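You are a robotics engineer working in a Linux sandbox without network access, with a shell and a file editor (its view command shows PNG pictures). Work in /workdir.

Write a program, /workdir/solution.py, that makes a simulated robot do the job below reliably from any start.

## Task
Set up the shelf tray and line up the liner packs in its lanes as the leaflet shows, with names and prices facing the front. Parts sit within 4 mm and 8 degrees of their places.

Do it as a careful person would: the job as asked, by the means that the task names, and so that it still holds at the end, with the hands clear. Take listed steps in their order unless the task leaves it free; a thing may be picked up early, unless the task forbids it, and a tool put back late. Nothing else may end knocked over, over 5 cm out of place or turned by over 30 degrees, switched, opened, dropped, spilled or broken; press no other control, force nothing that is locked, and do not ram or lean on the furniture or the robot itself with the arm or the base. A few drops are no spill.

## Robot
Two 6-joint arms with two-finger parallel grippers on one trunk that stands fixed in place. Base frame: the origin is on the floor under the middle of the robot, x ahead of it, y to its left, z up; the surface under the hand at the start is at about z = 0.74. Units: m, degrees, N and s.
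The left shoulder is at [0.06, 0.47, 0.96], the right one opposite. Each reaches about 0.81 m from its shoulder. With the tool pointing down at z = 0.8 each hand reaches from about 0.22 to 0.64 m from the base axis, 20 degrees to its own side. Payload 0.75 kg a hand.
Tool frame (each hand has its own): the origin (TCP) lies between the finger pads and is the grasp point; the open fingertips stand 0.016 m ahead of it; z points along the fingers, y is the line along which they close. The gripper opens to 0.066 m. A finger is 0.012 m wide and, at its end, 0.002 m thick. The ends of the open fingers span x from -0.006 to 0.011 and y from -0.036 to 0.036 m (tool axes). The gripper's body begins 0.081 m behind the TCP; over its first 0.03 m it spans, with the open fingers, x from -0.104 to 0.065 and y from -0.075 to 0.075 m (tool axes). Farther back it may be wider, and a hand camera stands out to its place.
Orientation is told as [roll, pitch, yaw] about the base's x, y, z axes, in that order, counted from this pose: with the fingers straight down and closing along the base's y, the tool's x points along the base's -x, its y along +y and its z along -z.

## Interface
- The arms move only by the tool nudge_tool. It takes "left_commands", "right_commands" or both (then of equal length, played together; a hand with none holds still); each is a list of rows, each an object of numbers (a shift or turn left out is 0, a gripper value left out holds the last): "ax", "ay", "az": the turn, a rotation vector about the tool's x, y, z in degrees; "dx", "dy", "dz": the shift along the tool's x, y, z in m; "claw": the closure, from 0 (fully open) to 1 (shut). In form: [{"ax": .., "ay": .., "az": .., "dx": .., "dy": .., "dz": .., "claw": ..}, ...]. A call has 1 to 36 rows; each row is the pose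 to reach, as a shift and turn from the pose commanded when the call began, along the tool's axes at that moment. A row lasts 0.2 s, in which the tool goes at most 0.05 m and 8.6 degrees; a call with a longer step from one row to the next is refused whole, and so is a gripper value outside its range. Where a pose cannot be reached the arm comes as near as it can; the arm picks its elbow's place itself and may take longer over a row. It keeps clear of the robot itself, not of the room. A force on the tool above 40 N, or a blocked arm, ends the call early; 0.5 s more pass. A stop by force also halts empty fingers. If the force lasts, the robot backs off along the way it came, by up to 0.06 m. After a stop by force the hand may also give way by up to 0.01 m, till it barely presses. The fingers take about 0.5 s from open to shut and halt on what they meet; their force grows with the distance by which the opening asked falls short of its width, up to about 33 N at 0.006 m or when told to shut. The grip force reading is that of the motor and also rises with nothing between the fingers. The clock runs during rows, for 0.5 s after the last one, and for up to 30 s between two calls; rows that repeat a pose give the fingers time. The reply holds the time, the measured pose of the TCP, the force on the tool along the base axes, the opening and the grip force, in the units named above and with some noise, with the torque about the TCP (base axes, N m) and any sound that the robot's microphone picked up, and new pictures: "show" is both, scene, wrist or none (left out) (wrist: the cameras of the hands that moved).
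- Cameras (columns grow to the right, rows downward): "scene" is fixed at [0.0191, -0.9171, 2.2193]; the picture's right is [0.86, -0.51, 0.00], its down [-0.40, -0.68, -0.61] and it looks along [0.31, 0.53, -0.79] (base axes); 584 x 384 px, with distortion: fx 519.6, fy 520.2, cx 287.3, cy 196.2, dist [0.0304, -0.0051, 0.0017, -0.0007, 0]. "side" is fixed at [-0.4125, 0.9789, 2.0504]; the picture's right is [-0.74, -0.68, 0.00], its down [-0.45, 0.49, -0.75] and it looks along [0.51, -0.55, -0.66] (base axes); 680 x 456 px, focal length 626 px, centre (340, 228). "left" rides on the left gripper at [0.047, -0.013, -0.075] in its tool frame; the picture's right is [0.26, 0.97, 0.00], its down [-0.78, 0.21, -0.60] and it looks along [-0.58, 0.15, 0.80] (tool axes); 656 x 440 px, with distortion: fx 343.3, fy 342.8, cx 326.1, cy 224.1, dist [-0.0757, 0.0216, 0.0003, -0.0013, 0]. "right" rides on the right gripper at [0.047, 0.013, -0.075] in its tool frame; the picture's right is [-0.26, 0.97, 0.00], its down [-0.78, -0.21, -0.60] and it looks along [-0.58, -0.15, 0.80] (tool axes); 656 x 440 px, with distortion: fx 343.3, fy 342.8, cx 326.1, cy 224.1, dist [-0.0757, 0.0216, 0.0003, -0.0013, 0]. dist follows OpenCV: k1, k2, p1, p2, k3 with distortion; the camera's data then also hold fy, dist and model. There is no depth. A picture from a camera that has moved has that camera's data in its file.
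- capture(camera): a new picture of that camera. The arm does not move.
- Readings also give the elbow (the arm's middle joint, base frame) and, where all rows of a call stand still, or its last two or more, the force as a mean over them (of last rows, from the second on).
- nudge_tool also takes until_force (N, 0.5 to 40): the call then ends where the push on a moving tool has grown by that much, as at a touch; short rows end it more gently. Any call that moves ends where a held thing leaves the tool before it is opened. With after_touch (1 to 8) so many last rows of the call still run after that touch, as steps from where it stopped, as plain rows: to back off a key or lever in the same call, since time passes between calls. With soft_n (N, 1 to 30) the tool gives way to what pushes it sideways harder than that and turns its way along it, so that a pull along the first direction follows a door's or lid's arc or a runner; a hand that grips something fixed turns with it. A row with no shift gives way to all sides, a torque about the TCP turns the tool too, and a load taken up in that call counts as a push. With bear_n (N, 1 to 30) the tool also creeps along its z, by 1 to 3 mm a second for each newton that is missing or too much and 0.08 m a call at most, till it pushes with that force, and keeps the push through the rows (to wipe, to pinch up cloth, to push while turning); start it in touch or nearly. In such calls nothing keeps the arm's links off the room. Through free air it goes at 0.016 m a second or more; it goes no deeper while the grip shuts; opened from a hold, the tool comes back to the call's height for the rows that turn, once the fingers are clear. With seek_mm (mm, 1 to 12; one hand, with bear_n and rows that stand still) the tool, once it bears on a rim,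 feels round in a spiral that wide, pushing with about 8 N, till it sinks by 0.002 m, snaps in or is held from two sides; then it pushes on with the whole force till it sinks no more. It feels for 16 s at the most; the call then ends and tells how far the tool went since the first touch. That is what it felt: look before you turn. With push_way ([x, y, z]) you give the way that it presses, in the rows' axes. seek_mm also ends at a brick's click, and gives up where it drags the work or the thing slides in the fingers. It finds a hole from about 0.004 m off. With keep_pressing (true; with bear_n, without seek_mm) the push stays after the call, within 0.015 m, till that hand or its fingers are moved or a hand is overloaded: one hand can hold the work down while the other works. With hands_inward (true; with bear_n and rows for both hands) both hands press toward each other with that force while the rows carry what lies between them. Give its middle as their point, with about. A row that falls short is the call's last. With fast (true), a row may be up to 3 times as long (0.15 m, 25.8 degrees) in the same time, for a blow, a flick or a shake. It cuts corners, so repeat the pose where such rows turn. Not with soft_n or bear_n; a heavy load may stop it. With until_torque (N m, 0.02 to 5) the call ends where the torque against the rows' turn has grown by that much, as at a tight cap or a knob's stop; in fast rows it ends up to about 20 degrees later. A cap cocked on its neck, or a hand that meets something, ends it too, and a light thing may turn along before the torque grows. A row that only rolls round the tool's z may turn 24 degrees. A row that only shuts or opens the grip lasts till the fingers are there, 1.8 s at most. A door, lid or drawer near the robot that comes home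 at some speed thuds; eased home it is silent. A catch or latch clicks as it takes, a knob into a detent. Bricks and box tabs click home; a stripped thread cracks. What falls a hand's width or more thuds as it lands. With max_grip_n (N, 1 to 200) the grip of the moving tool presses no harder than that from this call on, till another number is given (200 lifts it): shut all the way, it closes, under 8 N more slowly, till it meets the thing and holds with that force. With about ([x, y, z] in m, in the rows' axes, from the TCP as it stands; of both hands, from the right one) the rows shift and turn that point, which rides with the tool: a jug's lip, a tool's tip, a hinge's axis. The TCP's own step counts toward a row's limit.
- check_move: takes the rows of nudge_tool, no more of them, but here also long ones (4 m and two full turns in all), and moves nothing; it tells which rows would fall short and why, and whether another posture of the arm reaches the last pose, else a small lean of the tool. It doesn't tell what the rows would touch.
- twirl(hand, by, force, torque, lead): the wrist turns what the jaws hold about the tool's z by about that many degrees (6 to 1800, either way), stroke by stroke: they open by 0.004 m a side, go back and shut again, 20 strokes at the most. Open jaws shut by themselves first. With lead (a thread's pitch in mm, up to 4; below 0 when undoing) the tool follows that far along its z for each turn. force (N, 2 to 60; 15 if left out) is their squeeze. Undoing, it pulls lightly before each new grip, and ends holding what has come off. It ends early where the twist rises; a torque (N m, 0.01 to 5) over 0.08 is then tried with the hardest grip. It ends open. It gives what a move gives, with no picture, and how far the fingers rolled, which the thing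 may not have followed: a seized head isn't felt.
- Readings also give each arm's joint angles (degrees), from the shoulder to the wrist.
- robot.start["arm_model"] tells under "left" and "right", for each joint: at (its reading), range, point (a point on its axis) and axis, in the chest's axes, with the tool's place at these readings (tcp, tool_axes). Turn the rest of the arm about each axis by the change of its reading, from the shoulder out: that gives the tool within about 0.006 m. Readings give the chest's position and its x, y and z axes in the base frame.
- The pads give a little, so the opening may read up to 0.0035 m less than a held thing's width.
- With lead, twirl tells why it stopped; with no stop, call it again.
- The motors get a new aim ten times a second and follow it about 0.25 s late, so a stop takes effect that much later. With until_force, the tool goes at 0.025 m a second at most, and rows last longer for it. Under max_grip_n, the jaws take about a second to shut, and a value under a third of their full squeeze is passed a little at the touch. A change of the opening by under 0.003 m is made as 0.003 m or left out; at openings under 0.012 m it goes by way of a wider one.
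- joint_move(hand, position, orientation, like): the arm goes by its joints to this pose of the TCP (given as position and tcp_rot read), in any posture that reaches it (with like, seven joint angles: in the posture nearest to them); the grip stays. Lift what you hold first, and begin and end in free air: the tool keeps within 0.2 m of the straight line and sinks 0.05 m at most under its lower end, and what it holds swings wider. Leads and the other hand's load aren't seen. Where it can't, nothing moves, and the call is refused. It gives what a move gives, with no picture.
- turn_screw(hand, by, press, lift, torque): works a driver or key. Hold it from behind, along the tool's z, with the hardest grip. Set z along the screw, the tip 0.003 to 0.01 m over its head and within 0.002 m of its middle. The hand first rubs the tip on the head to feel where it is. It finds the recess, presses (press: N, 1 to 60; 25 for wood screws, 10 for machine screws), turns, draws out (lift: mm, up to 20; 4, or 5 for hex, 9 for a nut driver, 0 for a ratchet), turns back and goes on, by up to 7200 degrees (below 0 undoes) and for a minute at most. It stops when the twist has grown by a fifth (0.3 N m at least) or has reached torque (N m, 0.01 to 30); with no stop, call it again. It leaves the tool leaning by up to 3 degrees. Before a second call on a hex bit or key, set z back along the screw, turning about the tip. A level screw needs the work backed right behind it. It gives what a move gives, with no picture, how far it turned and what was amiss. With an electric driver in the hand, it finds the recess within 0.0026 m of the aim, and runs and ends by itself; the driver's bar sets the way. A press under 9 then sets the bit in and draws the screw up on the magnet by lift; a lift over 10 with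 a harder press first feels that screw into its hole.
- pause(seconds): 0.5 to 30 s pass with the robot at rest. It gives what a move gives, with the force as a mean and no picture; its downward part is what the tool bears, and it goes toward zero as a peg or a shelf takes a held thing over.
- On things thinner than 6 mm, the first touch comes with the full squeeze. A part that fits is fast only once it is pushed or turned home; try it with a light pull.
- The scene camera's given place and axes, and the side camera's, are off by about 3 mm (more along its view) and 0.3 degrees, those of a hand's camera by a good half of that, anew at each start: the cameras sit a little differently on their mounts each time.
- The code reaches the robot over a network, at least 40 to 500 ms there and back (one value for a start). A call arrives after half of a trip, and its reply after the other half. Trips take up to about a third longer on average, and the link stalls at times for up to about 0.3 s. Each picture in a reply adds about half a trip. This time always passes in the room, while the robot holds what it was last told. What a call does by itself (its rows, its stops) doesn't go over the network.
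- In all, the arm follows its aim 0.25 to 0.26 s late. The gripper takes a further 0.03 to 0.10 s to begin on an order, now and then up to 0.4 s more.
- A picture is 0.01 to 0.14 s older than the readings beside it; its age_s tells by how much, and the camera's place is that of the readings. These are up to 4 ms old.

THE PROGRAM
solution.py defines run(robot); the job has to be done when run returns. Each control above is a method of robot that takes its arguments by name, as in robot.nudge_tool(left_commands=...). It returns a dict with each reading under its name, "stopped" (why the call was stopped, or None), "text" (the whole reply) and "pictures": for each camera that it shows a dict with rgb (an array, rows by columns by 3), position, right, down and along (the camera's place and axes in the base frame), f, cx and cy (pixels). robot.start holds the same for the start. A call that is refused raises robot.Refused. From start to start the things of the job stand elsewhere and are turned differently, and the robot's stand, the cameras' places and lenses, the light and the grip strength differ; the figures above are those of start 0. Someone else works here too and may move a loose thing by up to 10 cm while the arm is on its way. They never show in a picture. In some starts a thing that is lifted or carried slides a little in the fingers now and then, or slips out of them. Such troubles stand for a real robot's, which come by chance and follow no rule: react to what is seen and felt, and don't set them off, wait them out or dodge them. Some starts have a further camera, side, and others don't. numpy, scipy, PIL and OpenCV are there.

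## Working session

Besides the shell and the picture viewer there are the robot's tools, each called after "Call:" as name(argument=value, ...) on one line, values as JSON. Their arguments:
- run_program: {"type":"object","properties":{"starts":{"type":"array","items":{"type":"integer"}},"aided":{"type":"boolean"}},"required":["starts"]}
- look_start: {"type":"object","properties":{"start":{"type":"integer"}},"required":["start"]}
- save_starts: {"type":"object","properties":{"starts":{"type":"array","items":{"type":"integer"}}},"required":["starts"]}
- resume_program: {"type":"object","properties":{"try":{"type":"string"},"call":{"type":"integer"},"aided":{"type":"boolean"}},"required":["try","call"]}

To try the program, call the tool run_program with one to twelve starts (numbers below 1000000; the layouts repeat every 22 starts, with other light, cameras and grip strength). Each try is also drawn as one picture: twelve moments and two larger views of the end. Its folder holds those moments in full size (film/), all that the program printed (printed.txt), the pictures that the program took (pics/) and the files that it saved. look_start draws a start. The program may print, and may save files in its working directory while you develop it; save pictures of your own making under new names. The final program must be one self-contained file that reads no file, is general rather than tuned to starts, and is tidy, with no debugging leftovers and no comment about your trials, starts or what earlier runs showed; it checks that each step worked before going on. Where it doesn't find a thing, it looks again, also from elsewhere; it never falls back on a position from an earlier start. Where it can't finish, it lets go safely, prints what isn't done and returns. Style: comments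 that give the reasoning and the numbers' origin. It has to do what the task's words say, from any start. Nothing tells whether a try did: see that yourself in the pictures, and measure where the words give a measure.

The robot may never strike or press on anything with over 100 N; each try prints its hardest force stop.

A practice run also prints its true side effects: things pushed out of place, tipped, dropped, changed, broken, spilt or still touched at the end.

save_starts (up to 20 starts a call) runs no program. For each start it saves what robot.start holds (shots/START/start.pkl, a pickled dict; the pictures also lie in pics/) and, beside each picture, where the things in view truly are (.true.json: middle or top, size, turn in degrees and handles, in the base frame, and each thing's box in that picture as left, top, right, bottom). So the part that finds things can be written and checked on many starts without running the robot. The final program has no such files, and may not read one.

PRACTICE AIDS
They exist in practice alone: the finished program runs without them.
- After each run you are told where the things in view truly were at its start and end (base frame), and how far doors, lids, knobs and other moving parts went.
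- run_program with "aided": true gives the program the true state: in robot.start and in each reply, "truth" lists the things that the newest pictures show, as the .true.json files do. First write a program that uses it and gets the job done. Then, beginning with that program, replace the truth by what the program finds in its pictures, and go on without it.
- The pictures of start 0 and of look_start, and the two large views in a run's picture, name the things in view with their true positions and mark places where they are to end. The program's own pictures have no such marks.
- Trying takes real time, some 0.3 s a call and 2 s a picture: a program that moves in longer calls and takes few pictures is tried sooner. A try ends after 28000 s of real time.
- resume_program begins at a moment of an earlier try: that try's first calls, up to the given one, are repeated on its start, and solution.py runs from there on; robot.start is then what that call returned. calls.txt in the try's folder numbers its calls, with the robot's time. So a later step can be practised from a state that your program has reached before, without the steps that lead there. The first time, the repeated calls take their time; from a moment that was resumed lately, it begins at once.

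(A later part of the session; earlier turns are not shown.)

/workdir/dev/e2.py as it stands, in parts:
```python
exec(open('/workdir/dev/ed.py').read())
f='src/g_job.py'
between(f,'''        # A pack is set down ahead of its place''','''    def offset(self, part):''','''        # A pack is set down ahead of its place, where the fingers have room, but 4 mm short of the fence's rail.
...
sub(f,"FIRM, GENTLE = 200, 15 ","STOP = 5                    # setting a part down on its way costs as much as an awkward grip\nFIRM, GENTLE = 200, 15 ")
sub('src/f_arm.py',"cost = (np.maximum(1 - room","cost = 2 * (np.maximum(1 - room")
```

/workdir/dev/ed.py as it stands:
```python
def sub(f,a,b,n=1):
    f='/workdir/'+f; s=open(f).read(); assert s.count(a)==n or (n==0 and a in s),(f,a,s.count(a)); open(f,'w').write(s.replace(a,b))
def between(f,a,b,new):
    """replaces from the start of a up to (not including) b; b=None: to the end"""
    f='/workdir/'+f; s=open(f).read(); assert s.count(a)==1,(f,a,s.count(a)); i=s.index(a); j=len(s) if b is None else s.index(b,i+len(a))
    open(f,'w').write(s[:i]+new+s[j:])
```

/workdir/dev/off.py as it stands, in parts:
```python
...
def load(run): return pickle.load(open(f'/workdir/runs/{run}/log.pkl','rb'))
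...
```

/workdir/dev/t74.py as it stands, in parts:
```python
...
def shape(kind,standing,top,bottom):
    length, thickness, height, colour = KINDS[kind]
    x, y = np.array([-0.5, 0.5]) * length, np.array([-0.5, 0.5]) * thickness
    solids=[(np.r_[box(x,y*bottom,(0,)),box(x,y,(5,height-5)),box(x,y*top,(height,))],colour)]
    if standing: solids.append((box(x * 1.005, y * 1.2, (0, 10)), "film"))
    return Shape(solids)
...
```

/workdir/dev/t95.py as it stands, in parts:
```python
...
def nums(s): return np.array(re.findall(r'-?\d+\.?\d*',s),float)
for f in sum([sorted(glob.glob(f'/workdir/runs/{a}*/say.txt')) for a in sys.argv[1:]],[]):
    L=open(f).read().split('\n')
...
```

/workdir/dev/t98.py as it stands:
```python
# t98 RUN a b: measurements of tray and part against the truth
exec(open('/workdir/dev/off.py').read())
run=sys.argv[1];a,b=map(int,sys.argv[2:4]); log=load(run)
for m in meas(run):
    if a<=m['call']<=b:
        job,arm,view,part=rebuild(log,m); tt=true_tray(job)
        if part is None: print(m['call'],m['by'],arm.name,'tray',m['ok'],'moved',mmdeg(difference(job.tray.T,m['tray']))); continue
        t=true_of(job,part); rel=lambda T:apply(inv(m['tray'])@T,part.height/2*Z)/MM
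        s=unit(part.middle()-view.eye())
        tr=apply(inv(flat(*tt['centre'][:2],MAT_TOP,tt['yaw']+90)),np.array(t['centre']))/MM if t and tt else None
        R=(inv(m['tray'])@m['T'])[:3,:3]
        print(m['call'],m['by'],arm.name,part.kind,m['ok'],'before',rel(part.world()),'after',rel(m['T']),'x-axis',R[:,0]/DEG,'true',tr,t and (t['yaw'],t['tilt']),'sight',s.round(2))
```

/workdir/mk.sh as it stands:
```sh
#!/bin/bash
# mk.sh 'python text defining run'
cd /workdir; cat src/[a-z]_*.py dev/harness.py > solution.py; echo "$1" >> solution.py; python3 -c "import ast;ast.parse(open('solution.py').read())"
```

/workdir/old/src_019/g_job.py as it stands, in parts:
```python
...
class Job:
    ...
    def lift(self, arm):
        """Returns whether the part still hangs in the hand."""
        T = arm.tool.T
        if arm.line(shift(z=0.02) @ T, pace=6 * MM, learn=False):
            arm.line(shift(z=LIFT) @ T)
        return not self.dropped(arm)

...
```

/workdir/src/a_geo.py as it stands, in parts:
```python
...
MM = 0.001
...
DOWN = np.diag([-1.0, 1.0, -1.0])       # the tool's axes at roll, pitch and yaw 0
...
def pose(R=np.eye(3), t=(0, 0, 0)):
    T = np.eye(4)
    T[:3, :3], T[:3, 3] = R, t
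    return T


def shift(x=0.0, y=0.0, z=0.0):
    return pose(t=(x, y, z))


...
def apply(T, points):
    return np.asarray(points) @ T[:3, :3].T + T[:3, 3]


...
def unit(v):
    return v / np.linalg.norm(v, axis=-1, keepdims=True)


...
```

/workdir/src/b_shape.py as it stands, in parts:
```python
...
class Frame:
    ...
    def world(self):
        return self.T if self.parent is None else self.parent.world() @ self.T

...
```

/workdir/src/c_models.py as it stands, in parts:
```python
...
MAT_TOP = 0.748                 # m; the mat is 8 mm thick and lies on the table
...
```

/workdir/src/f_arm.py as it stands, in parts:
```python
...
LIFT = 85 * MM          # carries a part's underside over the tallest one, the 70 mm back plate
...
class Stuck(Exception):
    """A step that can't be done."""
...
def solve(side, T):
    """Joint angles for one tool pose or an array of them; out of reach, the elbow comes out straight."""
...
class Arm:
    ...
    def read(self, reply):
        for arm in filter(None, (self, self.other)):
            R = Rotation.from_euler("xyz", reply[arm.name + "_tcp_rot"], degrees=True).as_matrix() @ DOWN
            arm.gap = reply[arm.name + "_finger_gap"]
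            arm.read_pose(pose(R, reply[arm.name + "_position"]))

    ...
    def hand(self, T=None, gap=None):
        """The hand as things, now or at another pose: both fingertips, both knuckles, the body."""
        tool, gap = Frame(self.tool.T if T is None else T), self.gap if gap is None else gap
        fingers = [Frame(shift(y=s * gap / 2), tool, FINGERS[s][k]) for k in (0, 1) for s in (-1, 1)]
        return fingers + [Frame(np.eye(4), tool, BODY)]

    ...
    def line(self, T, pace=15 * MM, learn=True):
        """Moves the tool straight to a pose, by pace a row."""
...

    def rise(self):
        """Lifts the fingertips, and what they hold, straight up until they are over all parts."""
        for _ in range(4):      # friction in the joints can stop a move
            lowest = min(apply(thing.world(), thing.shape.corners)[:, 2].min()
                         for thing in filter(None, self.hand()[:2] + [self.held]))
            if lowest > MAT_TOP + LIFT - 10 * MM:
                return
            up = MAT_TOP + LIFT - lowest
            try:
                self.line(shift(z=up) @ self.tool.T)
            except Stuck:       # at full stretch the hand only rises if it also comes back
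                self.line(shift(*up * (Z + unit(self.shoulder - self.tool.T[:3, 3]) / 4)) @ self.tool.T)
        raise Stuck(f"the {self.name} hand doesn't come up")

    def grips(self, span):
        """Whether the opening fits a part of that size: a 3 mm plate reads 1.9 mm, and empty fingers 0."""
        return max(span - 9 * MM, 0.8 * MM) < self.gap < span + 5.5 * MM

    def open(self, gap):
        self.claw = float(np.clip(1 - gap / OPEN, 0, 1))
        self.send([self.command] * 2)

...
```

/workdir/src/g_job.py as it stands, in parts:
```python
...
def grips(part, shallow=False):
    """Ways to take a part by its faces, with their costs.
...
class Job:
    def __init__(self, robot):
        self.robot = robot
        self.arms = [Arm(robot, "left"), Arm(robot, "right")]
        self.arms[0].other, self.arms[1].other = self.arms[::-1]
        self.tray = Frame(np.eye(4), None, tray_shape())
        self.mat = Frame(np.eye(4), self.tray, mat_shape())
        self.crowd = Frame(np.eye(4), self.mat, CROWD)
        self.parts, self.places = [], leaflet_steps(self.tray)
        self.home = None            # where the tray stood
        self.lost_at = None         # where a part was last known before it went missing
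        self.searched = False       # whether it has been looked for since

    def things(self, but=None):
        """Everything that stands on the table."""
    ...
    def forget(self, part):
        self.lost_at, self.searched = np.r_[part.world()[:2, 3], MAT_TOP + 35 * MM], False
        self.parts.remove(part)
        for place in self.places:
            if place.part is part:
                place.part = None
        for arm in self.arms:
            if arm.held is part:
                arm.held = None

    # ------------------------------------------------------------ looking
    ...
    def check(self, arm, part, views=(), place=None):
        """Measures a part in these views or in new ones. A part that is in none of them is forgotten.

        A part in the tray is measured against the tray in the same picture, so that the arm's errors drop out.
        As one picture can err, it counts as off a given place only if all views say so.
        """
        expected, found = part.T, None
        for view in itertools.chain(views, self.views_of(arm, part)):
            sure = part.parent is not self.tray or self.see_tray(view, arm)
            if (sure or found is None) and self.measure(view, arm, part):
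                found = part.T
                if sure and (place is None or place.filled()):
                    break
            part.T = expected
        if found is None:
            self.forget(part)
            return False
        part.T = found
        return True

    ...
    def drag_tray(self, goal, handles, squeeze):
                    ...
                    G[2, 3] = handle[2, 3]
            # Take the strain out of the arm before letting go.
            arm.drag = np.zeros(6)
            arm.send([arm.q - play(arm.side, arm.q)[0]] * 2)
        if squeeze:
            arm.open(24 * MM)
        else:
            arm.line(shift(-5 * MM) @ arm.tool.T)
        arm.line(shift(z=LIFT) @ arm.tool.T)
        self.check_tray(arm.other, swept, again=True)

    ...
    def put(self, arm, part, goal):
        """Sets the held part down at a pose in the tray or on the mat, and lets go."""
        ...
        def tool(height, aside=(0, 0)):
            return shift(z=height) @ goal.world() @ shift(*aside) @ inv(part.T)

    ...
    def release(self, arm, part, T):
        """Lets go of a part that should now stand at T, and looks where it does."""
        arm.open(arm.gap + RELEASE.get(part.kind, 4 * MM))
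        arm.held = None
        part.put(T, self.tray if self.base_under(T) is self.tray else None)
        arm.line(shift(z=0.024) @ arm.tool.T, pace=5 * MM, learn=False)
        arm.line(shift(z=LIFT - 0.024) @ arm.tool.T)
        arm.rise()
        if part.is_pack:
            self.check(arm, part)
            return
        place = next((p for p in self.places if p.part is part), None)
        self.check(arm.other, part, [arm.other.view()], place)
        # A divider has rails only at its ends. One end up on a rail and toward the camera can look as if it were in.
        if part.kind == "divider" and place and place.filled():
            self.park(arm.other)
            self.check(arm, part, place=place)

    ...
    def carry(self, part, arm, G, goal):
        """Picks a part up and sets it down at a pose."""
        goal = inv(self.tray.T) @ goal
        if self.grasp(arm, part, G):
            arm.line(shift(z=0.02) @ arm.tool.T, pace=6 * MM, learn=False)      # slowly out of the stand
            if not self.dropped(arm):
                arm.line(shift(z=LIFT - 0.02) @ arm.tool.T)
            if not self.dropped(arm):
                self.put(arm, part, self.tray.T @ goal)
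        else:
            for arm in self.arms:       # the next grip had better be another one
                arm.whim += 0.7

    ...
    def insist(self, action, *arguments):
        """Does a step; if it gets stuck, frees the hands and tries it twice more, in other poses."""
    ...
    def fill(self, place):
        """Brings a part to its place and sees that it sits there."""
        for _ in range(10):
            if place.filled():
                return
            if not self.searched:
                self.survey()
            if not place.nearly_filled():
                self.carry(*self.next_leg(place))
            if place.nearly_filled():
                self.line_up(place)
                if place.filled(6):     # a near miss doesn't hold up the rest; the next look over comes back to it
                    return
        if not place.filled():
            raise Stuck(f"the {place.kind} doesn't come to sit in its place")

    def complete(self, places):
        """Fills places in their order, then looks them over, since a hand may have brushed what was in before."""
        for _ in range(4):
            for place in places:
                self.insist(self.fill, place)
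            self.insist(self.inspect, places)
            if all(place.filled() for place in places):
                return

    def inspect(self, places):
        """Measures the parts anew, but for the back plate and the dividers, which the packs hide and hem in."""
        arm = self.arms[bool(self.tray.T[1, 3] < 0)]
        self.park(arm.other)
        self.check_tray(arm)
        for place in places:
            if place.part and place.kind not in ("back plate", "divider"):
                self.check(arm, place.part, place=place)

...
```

```bash
cd /workdir && sed -n 272,290p runs/043_start81/calls.txt | cut -c1-150; python3 dev/t98.py 043_start81 255 290 | cut -c1-200; python3 - <<'E'
exec(open('/workdir/dev/off.py').read())
log=load('043_start81')
for k in range(274,290):
    n,kw,r=log[k]
    if 'right_position' in r:
        R=Rotation.from_euler("xyz", r["right_tcp_rot"], degrees=True).as_matrix() @ DOWN
        print(k,n,list(kw)[:1],r['right_position'],r['right_finger_gap'],solve(-1,pose(R,r['right_position'])))
E
```

```text
272 676.3 s nudge_tool
273 678.5 s nudge_tool
274 681.0 s nudge_tool
275 682.8 s nudge_tool
276 685.0 s nudge_tool
277 692.5 s nudge_tool
278 692.6 s capture
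279 695.1 s nudge_tool
280 696.8 s nudge_tool
281 698.4 s nudge_tool
282 700.0 s nudge_tool
283 701.7 s nudge_tool
284 704.3 s nudge_tool
285 704.5 s capture
286 706.0 s nudge_tool
287 708.5 s nudge_tool
288 710.6 s nudge_tool
289 718.8 s nudge_tool
290 720.6 s nudge_tool
257 check left tray True moved [-0.1  0.   0.1 -0.  -0.  -0. ]
257 check left divider True before [  7.9 -88.4  26.5] after [  9.  -93.9  25.8] x-axis [57.3 -1.5  0.3] true [  9. -91.  27.] (-92.0, 0) sight [ 0.4 -0.7 -0.7]
259 check left tray True moved [-0.6 -0.1 -0.2 -0.   0.1 -0.1]
259 check left divider True before [  7.9 -88.4  26.5] after [  8.9 -93.   25.9] x-axis [57.3 -1.5  0.3] true [  9. -91.  27.] (-92.0, 0) sight [ 0.3 -0.6 -0.8]
261 check left tray True moved [ 0.7  0.1 -0.   0.  -0.   0. ]
261 check left divider True before [  7.9 -88.4  26.5] after [  7.9 -93.   26. ] x-axis [57.3 -1.3  0.3] true [  9. -91.  27.] (-92.0, 0) sight [-0.1 -0.6 -0.8]
263 check left tray True moved [-1.  -0.3 -0.3  0.   0.   0. ]
263 check left divider True before [  7.9 -88.4  26.5] after [  9.4 -93.1  26.3] x-axis [57.3 -1.5  0.3] true [  9. -91.  27.] (-92.0, 0) sight [ 0.6 -0.5 -0.6]
267 check right tray True moved [ 1.7 -2.   0.1  0.  -0.   0.1]
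267 check right divider True before [  9.4 -93.1  26.3] after [  7.  -89.5  26.1] x-axis [57.3 -1.9  0.2] true [  9. -91.  27.] (-92.0, 0) sight [-0.1  0.5 -0.9]
278 <genexpr> left tray True moved [ 0.5  2.8  0.2 -0.  -0.  -0.2]
278 <genexpr> left divider True before [  7.5 -89.4  65. ] after [ 10.8 -89.5  66.9] x-axis [55.6 -0.3 14. ] true [ 11. -88.  67.] (-90.0, 14) sight [-0.3 -0.7 -0.6]
285 <genexpr> left tray True moved [-0.3 -0.3  0.1 -0.  -0.  -0.1]
285 <genexpr> left divider True before [  8.1 -88.   26.1] after [  7.5 -88.9  26.7] x-axis [57.3  0.2  0.2] true [  8. -87.  28.] (-90.0, 0) sight [-0.3 -0.7 -0.7]
274 nudge_tool ['right_commands'] [0.4278, -0.0341, 0.8679] 0.0018 [  52.5   46.9   53.8   -7.9   75.1 -122.8]
275 nudge_tool ['right_commands'] [0.4301, -0.0328, 0.8753] 0.0018 [  52.2   46.5   53.2   -7.4   75.3 -124.7]
276 nudge_tool ['right_commands'] [0.4311, -0.0315, 0.83] 0.0018 [  52.2   49.1   57.1   -7.5   68.3 -124.1]
277 nudge_tool ['left_commands'] [0.4306, -0.0313, 0.8302] 0.0018 [  52.2   49.1   57.    -7.3   68.4 -124.1]
279 nudge_tool ['right_commands'] [0.4319, -0.0327, 0.8084] 0.0018 [  48.5   61.    37.8    3.2   85.3 -129.8]
280 nudge_tool ['right_commands'] [0.4321, -0.0323, 0.8069] 0.0018 [  48.5   61.8   36.5    3.3   86.1 -130. ]
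281 nudge_tool ['right_commands'] [0.43, -0.0325, 0.8056] 0.0018 [  48.6   61.4   37.5    3.4   85.6 -130.1]
282 nudge_tool ['right_commands'] [0.4319, -0.0318, 0.8088] 0.0018 [  48.6   61.4   36.9    3.1   85.8 -130. ]
283 nudge_tool ['right_commands'] [0.4307, -0.0324, 0.8046] 0.0018 [  48.6   61.8   36.9    3.4   85.9 -129.9]
284 nudge_tool ['right_commands'] [0.4316, -0.0316, 0.7887] 0.0018 [  48.6   62.6   38.5    3.2   82.9 -130.1]
286 nudge_tool ['right_commands'] [0.4319, -0.0314, 0.7887] 0.0129 [  48.6   62.6   38.4    3.3   82.9 -130.1]
287 nudge_tool ['right_commands'] [0.4312, -0.0322, 0.8117] 0.0129 [  48.6   61.1   37.     3.3   86.2 -129.8]
288 nudge_tool ['right_commands'] [0.4309, -0.0318, 0.8502] 0.0129 [  48.6   59.3   33.     3.3   91.8 -129.3]
289 nudge_tool ['right_commands'] [0.334, -0.4831, 1.0355] 0.0129 [ -3.  -15.5 111.2   0.4  84.8 -16.4]
```

```bash
cd /workdir && grep -n "shift(z=LIFT" src/*.py && cat > /tmp/e.py <<'E'
exec(open('/workdir/dev/ed.py').read())
between('src/f_arm.py','''    def rise(self):''','''    def grips(self, span)''','''    def lift(self, up):
        """Raises the tool by that much."""
        try:
            self.line(shift(z=up) @ self.tool.T)
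        except Stuck:       # at full stretch the hand only rises if it also comes back
            self.line(shift(*up * (Z + unit(self.shoulder - self.tool.T[:3, 3]) / 4)) @ self.tool.T)

    def rise(self):
        """Lifts the fingertips, and what they hold, until they are over all parts."""
        for _ in range(4):      # friction in the joints can stop a move
            lowest = min(apply(thing.world(), thing.shape.corners)[:, 2].min()
                         for thing in filter(None, self.hand()[:2] + [self.held]))
            if lowest > MAT_TOP + LIFT - 10 * MM:
                return
            self.lift(MAT_TOP + LIFT - lowest)
        raise Stuck(f"the {self.name} hand doesn't come up")

''')
g='src/g_job.py'
sub(g,'arm.line(shift(z=LIFT) @ arm.tool.T)','arm.lift(LIFT)',2)
sub(g,'arm.line(shift(z=LIFT - 0.024) @ arm.tool.T)','arm.lift(LIFT - 0.024)')
sub(g,'arm.line(shift(z=LIFT - 0.02) @ arm.tool.T)','arm.lift(LIFT - 0.02)')
sub(g,'''        self.searched = False       # whether it has been looked for since
''','''        self.searched = False       # whether it has been looked for since
        self.unseen = None          # a part that was let go and hasn't been measured since
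''')
sub(g,'''        arm.held = None
        part.put(T, self.tray''','''        arm.held, self.unseen = None, part
        part.put(T, self.tray''')
sub(g,'''            part.T = expected
        if found is None:''','''            part.T = expected
        self.unseen = None
        if found is None:''')
sub(g,'''        """Brings a part to its place and sees that it sits there."""
''','''        """Brings a part to its place and sees that it sits there."""
        if place.part and place.part is self.unseen:        # an earlier try got stuck before its look
            self.inspect([place])
''')
sub(g,'''            self.insist(self.inspect, places)
''','''            self.insist(self.inspect, places[4:])       # packs hide and hem in the back plate and the dividers
''')
sub(g,'''"""Measures the parts anew, but for the back plate and the dividers, which the packs hide and hem in."""''','''"""Measures the parts in these places anew."""''')
sub(g,'''            if place.part and place.kind not in ("back plate", "divider"):''','''            if place.part:''')
E
python3 /tmp/e.py; grep -n "inspect\|INSPECT" dev/harness.py; sed -n 1,140p dev/harness.py | grep -n "def restore" -A22
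```

```text
src/g_job.py:434:        cost = arm.strain(tools) + arm.strain(shift(z=LIFT) @ tools) + (tilt / 50) ** 2 + 1.5 * grazing
src/g_job.py:539:        self.travel(arm, arm.joints(shift(z=LIFT) @ start @ G))
src/g_job.py:564:        arm.line(shift(z=LIFT) @ arm.tool.T)
src/g_job.py:621:            self.travel(arm, arm.joints(shift(z=LIFT) @ part.world() @ G))
src/g_job.py:625:        self.travel(arm, arm.joints(shift(z=LIFT) @ T))
src/g_job.py:710:        arm.line(shift(z=LIFT - 0.024) @ arm.tool.T)
src/g_job.py:733:            self.travel(arm, arm.joints(shift(z=LIFT) @ back @ touch))
src/g_job.py:741:            arm.line(shift(z=LIFT) @ arm.tool.T)
src/g_job.py:801:                arm.line(shift(z=LIFT - 0.02) @ arm.tool.T)
114:def inspected(r,s,places):
116:        if pl.part: say('INSPECT',pl.kind,pl.filled(),mmdeg(pl.offset(pl.part)),truth_rel(pl))
117:spy(Job,'inspect',inspected)
131:for _n in ('fill','pull_tray','push_tray','prepare','inspect'): spy(Job,_n,lambda r,s,*a: checkpoint(s))
103:def restore(r,run,n):
104-    """The job as it stood after call n of a try."""
105-    job=Job(r); d=pickle.load(open(f'/workdir/runs/{run}/states/{n}.pkl','rb'))
106-    r.log=pickle.load(open(f'/workdir/runs/{run}/log.pkl','rb'))[:n+1]
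107-    for a,s in zip(job.arms,d['arms']): a.__dict__.update(s); a.tool.T=a.pose_at(a.q)
108-    job.tray.T,job.home=d['tray'],d['home']; job.mat.put(d['mat']); job.searched=True
109-    for kind,T,inside,standing in d['parts']:
110-        p=Part(kind,T,standing); p.put(T,job.tray if inside else None); job.parts.append(p)
111-    for p,k in zip(job.places,d['places']): p.part=None if k is None else job.parts[k]
112-    return job
113-spy(Job,'prepare',lambda r,s: save_cal(s))
114-def inspected(r,s,places):
115-    for pl in places:
116-        if pl.part: say('INSPECT',pl.kind,pl.filled(),mmdeg(pl.offset(pl.part)),truth_rel(pl))
117-spy(Job,'inspect',inspected)
118-spy(Job,'free_hands',before=lambda s: say('FREE HANDS after '+repr(__import__('sys').exc_info()[1])))
119-spy(Job,'forget',before=lambda s,p: say('FORGET',brief(p),'held' if p in[a.held for a in s.arms] else ''))
120-def truth_rel(pl):
121-    # the true offset of the nearest thing of that kind from the place, in the tray's frame, from the newest pictures
122-    seen={};tray=None
123-    for n,kw,r in DEV['robot'].log[::-1]:
124-        if not r.get('pictures') or not r.get('truth'): continue
125-        tray=tray or next((t for t in r['truth'] if 'tray' in t['name']),None)
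```

```bash
cd /workdir && for f in runs/03[0-9]*/say.txt runs/04*/say.txt; do grep -H "FORGET\|FREE HANDS after [SR]" $f; done | sed 's/runs\///; s/\/say.txt//' | cut -c1-110 | awk '{k=$0; sub(/^[^ ]* /,"",k); gsub(/\[[^]]*\]/,"",k); c[k]++; if (c[k]<4) e[k]=e[k]" "$1} END {for (k in c) print c[k], k, e[k]}' | sort -rn; ls runs | grep -c "^0[34]"
```

```text
26 FORGET rose pack   030_start13:[620] 030_start14:[448] 030_start14:[448]
25 FORGET plain pack   030_start10:[336] 030_start14:[295] 030_start14:[448]
9 FORGET plain pack held  030_start10:[314] 037_start40:[369] 037_start40:[436]
7 FORGET rose pack held  030_start16:[516] 031_start17:[581] 032_start26:[621]
3 FREE HANDS after Stuck('the rose pack is out of reach')  032_start33:[490] 032_start33:[505] 032_start33:[525]
3 FREE HANDS after Stuck("the divider doesn't go down")  030_start16:[277] 037_start22:[296] 037_start44:[276]
2 FREE HANDS after Stuck('the plain pack is out of reach')  030_start14:[448] 037_start43:[446]
2 FREE HANDS after Stuck("the rose pack doesn't go down")  031_start17:[571] 032_start26:[507]
1 FREE HANDS after Stuck("the right arm doesn't reach")  043_start81:[287]
1 FREE HANDS after Stuck("the plain pack doesn't go down")  043_start72:[463]
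1 FORGET divider held  037_start22:[339]
1 FORGET back plate held  041_start61:[112]
79
```

```bash
cd /workdir && awk -F'[][]' '($2>=95 && $2<=150)' runs/041_start61/say.txt | grep -v "  fit " | cut -c1-200; echo; awk -F'[][]' '($2>=255 && $2<=400)' runs/037_start22/say.txt | grep -v "  fit " | cut -c1-200; grep -h "held$" runs/0[34]*/say.txt | grep FORGET | cut -c1-80
```

```text
[102] tray off goal by [ 1.2 -0.7  1.2  0.1 -0.   0.1]
[102] grasp R back plate[579,-254,748,1] tip [-28.8   0.   46. ] tilt 0 lean 0 cam 0.0
[112] !! stopped: stopped in row 6 (right hand): the held thing left the tool; the commanded pose is now the measured one
[112] FORGET back plate[578,-256,817,1] held
[116] survey -> 15 missing []
[116] grasp R back plate[570,-255,748,0] tip [-28.8   0.   46. ] tilt 0 lean 0 cam 0.0
[125]  put at [-122.     0.     5.5] tip [-28.3   0.   45.7] tilt -0 lean 0 cam 0.0
[135]    measure l False back plate[295,56,754,90] held true-est [12.1 -7.1  0. ] yaw 90.0 tilt 1
[145]    measure l False back plate[294,56,753,91]  true-est [11.6 -5.8  0.5] yaw 90.0 tilt 0
[145]   released back plate[294,56,754,91] true-est [11.8 -5.7 -0.1] yaw 90.0 tilt 0
[145] grasp L back plate[294,56,754,91] tip [76.8  0.  46. ] tilt -18 lean 0 cam 0.3

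[296] FREE HANDS after Stuck("the divider doesn't go down")
[296]  put at [ 156.  -162.2   -0.1] tip [-72.5  -2.6  30.2] tilt 28 lean -2 cam 0.5
[339] FORGET divider[595,-102,753,1] held
[343] survey -> 15 missing []
[343] grasp R divider[597,-105,748,1] tip [-73.5   0.   22. ] tilt 24 lean -0 cam 0.4
[353]  put at [8.  0.  5.5] tip [-73.9  -0.   22.9] tilt 24 lean -0 cam 0.4
[368]   released divider[446,57,754,0] true-est [-6.1 -5.2  0.5] yaw -90.0 tilt 4
[368] DONE divider [ 0.9 -1.   0.3  3.9 -0.1  0. ] TRUE [ 1.  -2.   0.5] yaw -90.0 tilt 4 t 917.2
[368] grasp R divider[594,-205,748,1] tip [ 0.  0. 22.] tilt 18 lean -0 cam 0.3
[379]  put at [  8.  -88.4   5.5] tip [ 0.3  0.  24. ] tilt 18 lean 0 cam 0.3
[394]   released divider[446,-31,754,0] true-est [-6.  -5.   0.5] yaw -90.0 tilt 4
[394] DONE divider [ 0.3 -1.3  0.5  4.2 -0.  -0. ] TRUE [ 1.  -1.6  0.5] yaw -90.0 tilt 4 t 975.6
[394] grasp L plain pack[439,334,748,33] tip [ 0.  0. 39.] tilt 18 lean -0 cam 0.3
[314] FORGET plain pack[557,308,832,-103] held
[516] FORGET rose pack[550,245,829,-6] held
[581] FORGET rose pack[453,211,833,-96] held
[621] FORGET rose pack[533,446,772,-36] held
[339] FORGET divider[595,-102,753,1] held
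[369] FORGET plain pack[630,325,833,-43] held
[436] FORGET plain pack[433,294,769,-91] held
[536] FORGET rose pack[435,-29,840,-90] held
[301] FORGET plain pack[571,221,795,125] held
[551] FORGET rose pack[548,450,834,-36] held
[112] FORGET back plate[578,-256,817,1] held
[352] FORGET plain pack[629,422,771,152] held
[372] FORGET plain pack[617,423,831,152] held
[445] FORGET plain pack[668,160,768,-83] held
[315] FORGET plain pack[561,273,836,84] held
[564] FORGET rose pack[582,105,865,-94] held
[368] FORGET plain pack[487,367,827,-91] held
[730] FORGET rose pack[660,319,828,-97] held
```

```bash
cd /workdir && ./mk.sh 'def run(robot): dev_run(robot,main,bad=1,file=1)' && cp -r src old/src_044 && df -h /workdir | tail -1
```

```text
/dev/vda        252G   17G   65G  21% /
```

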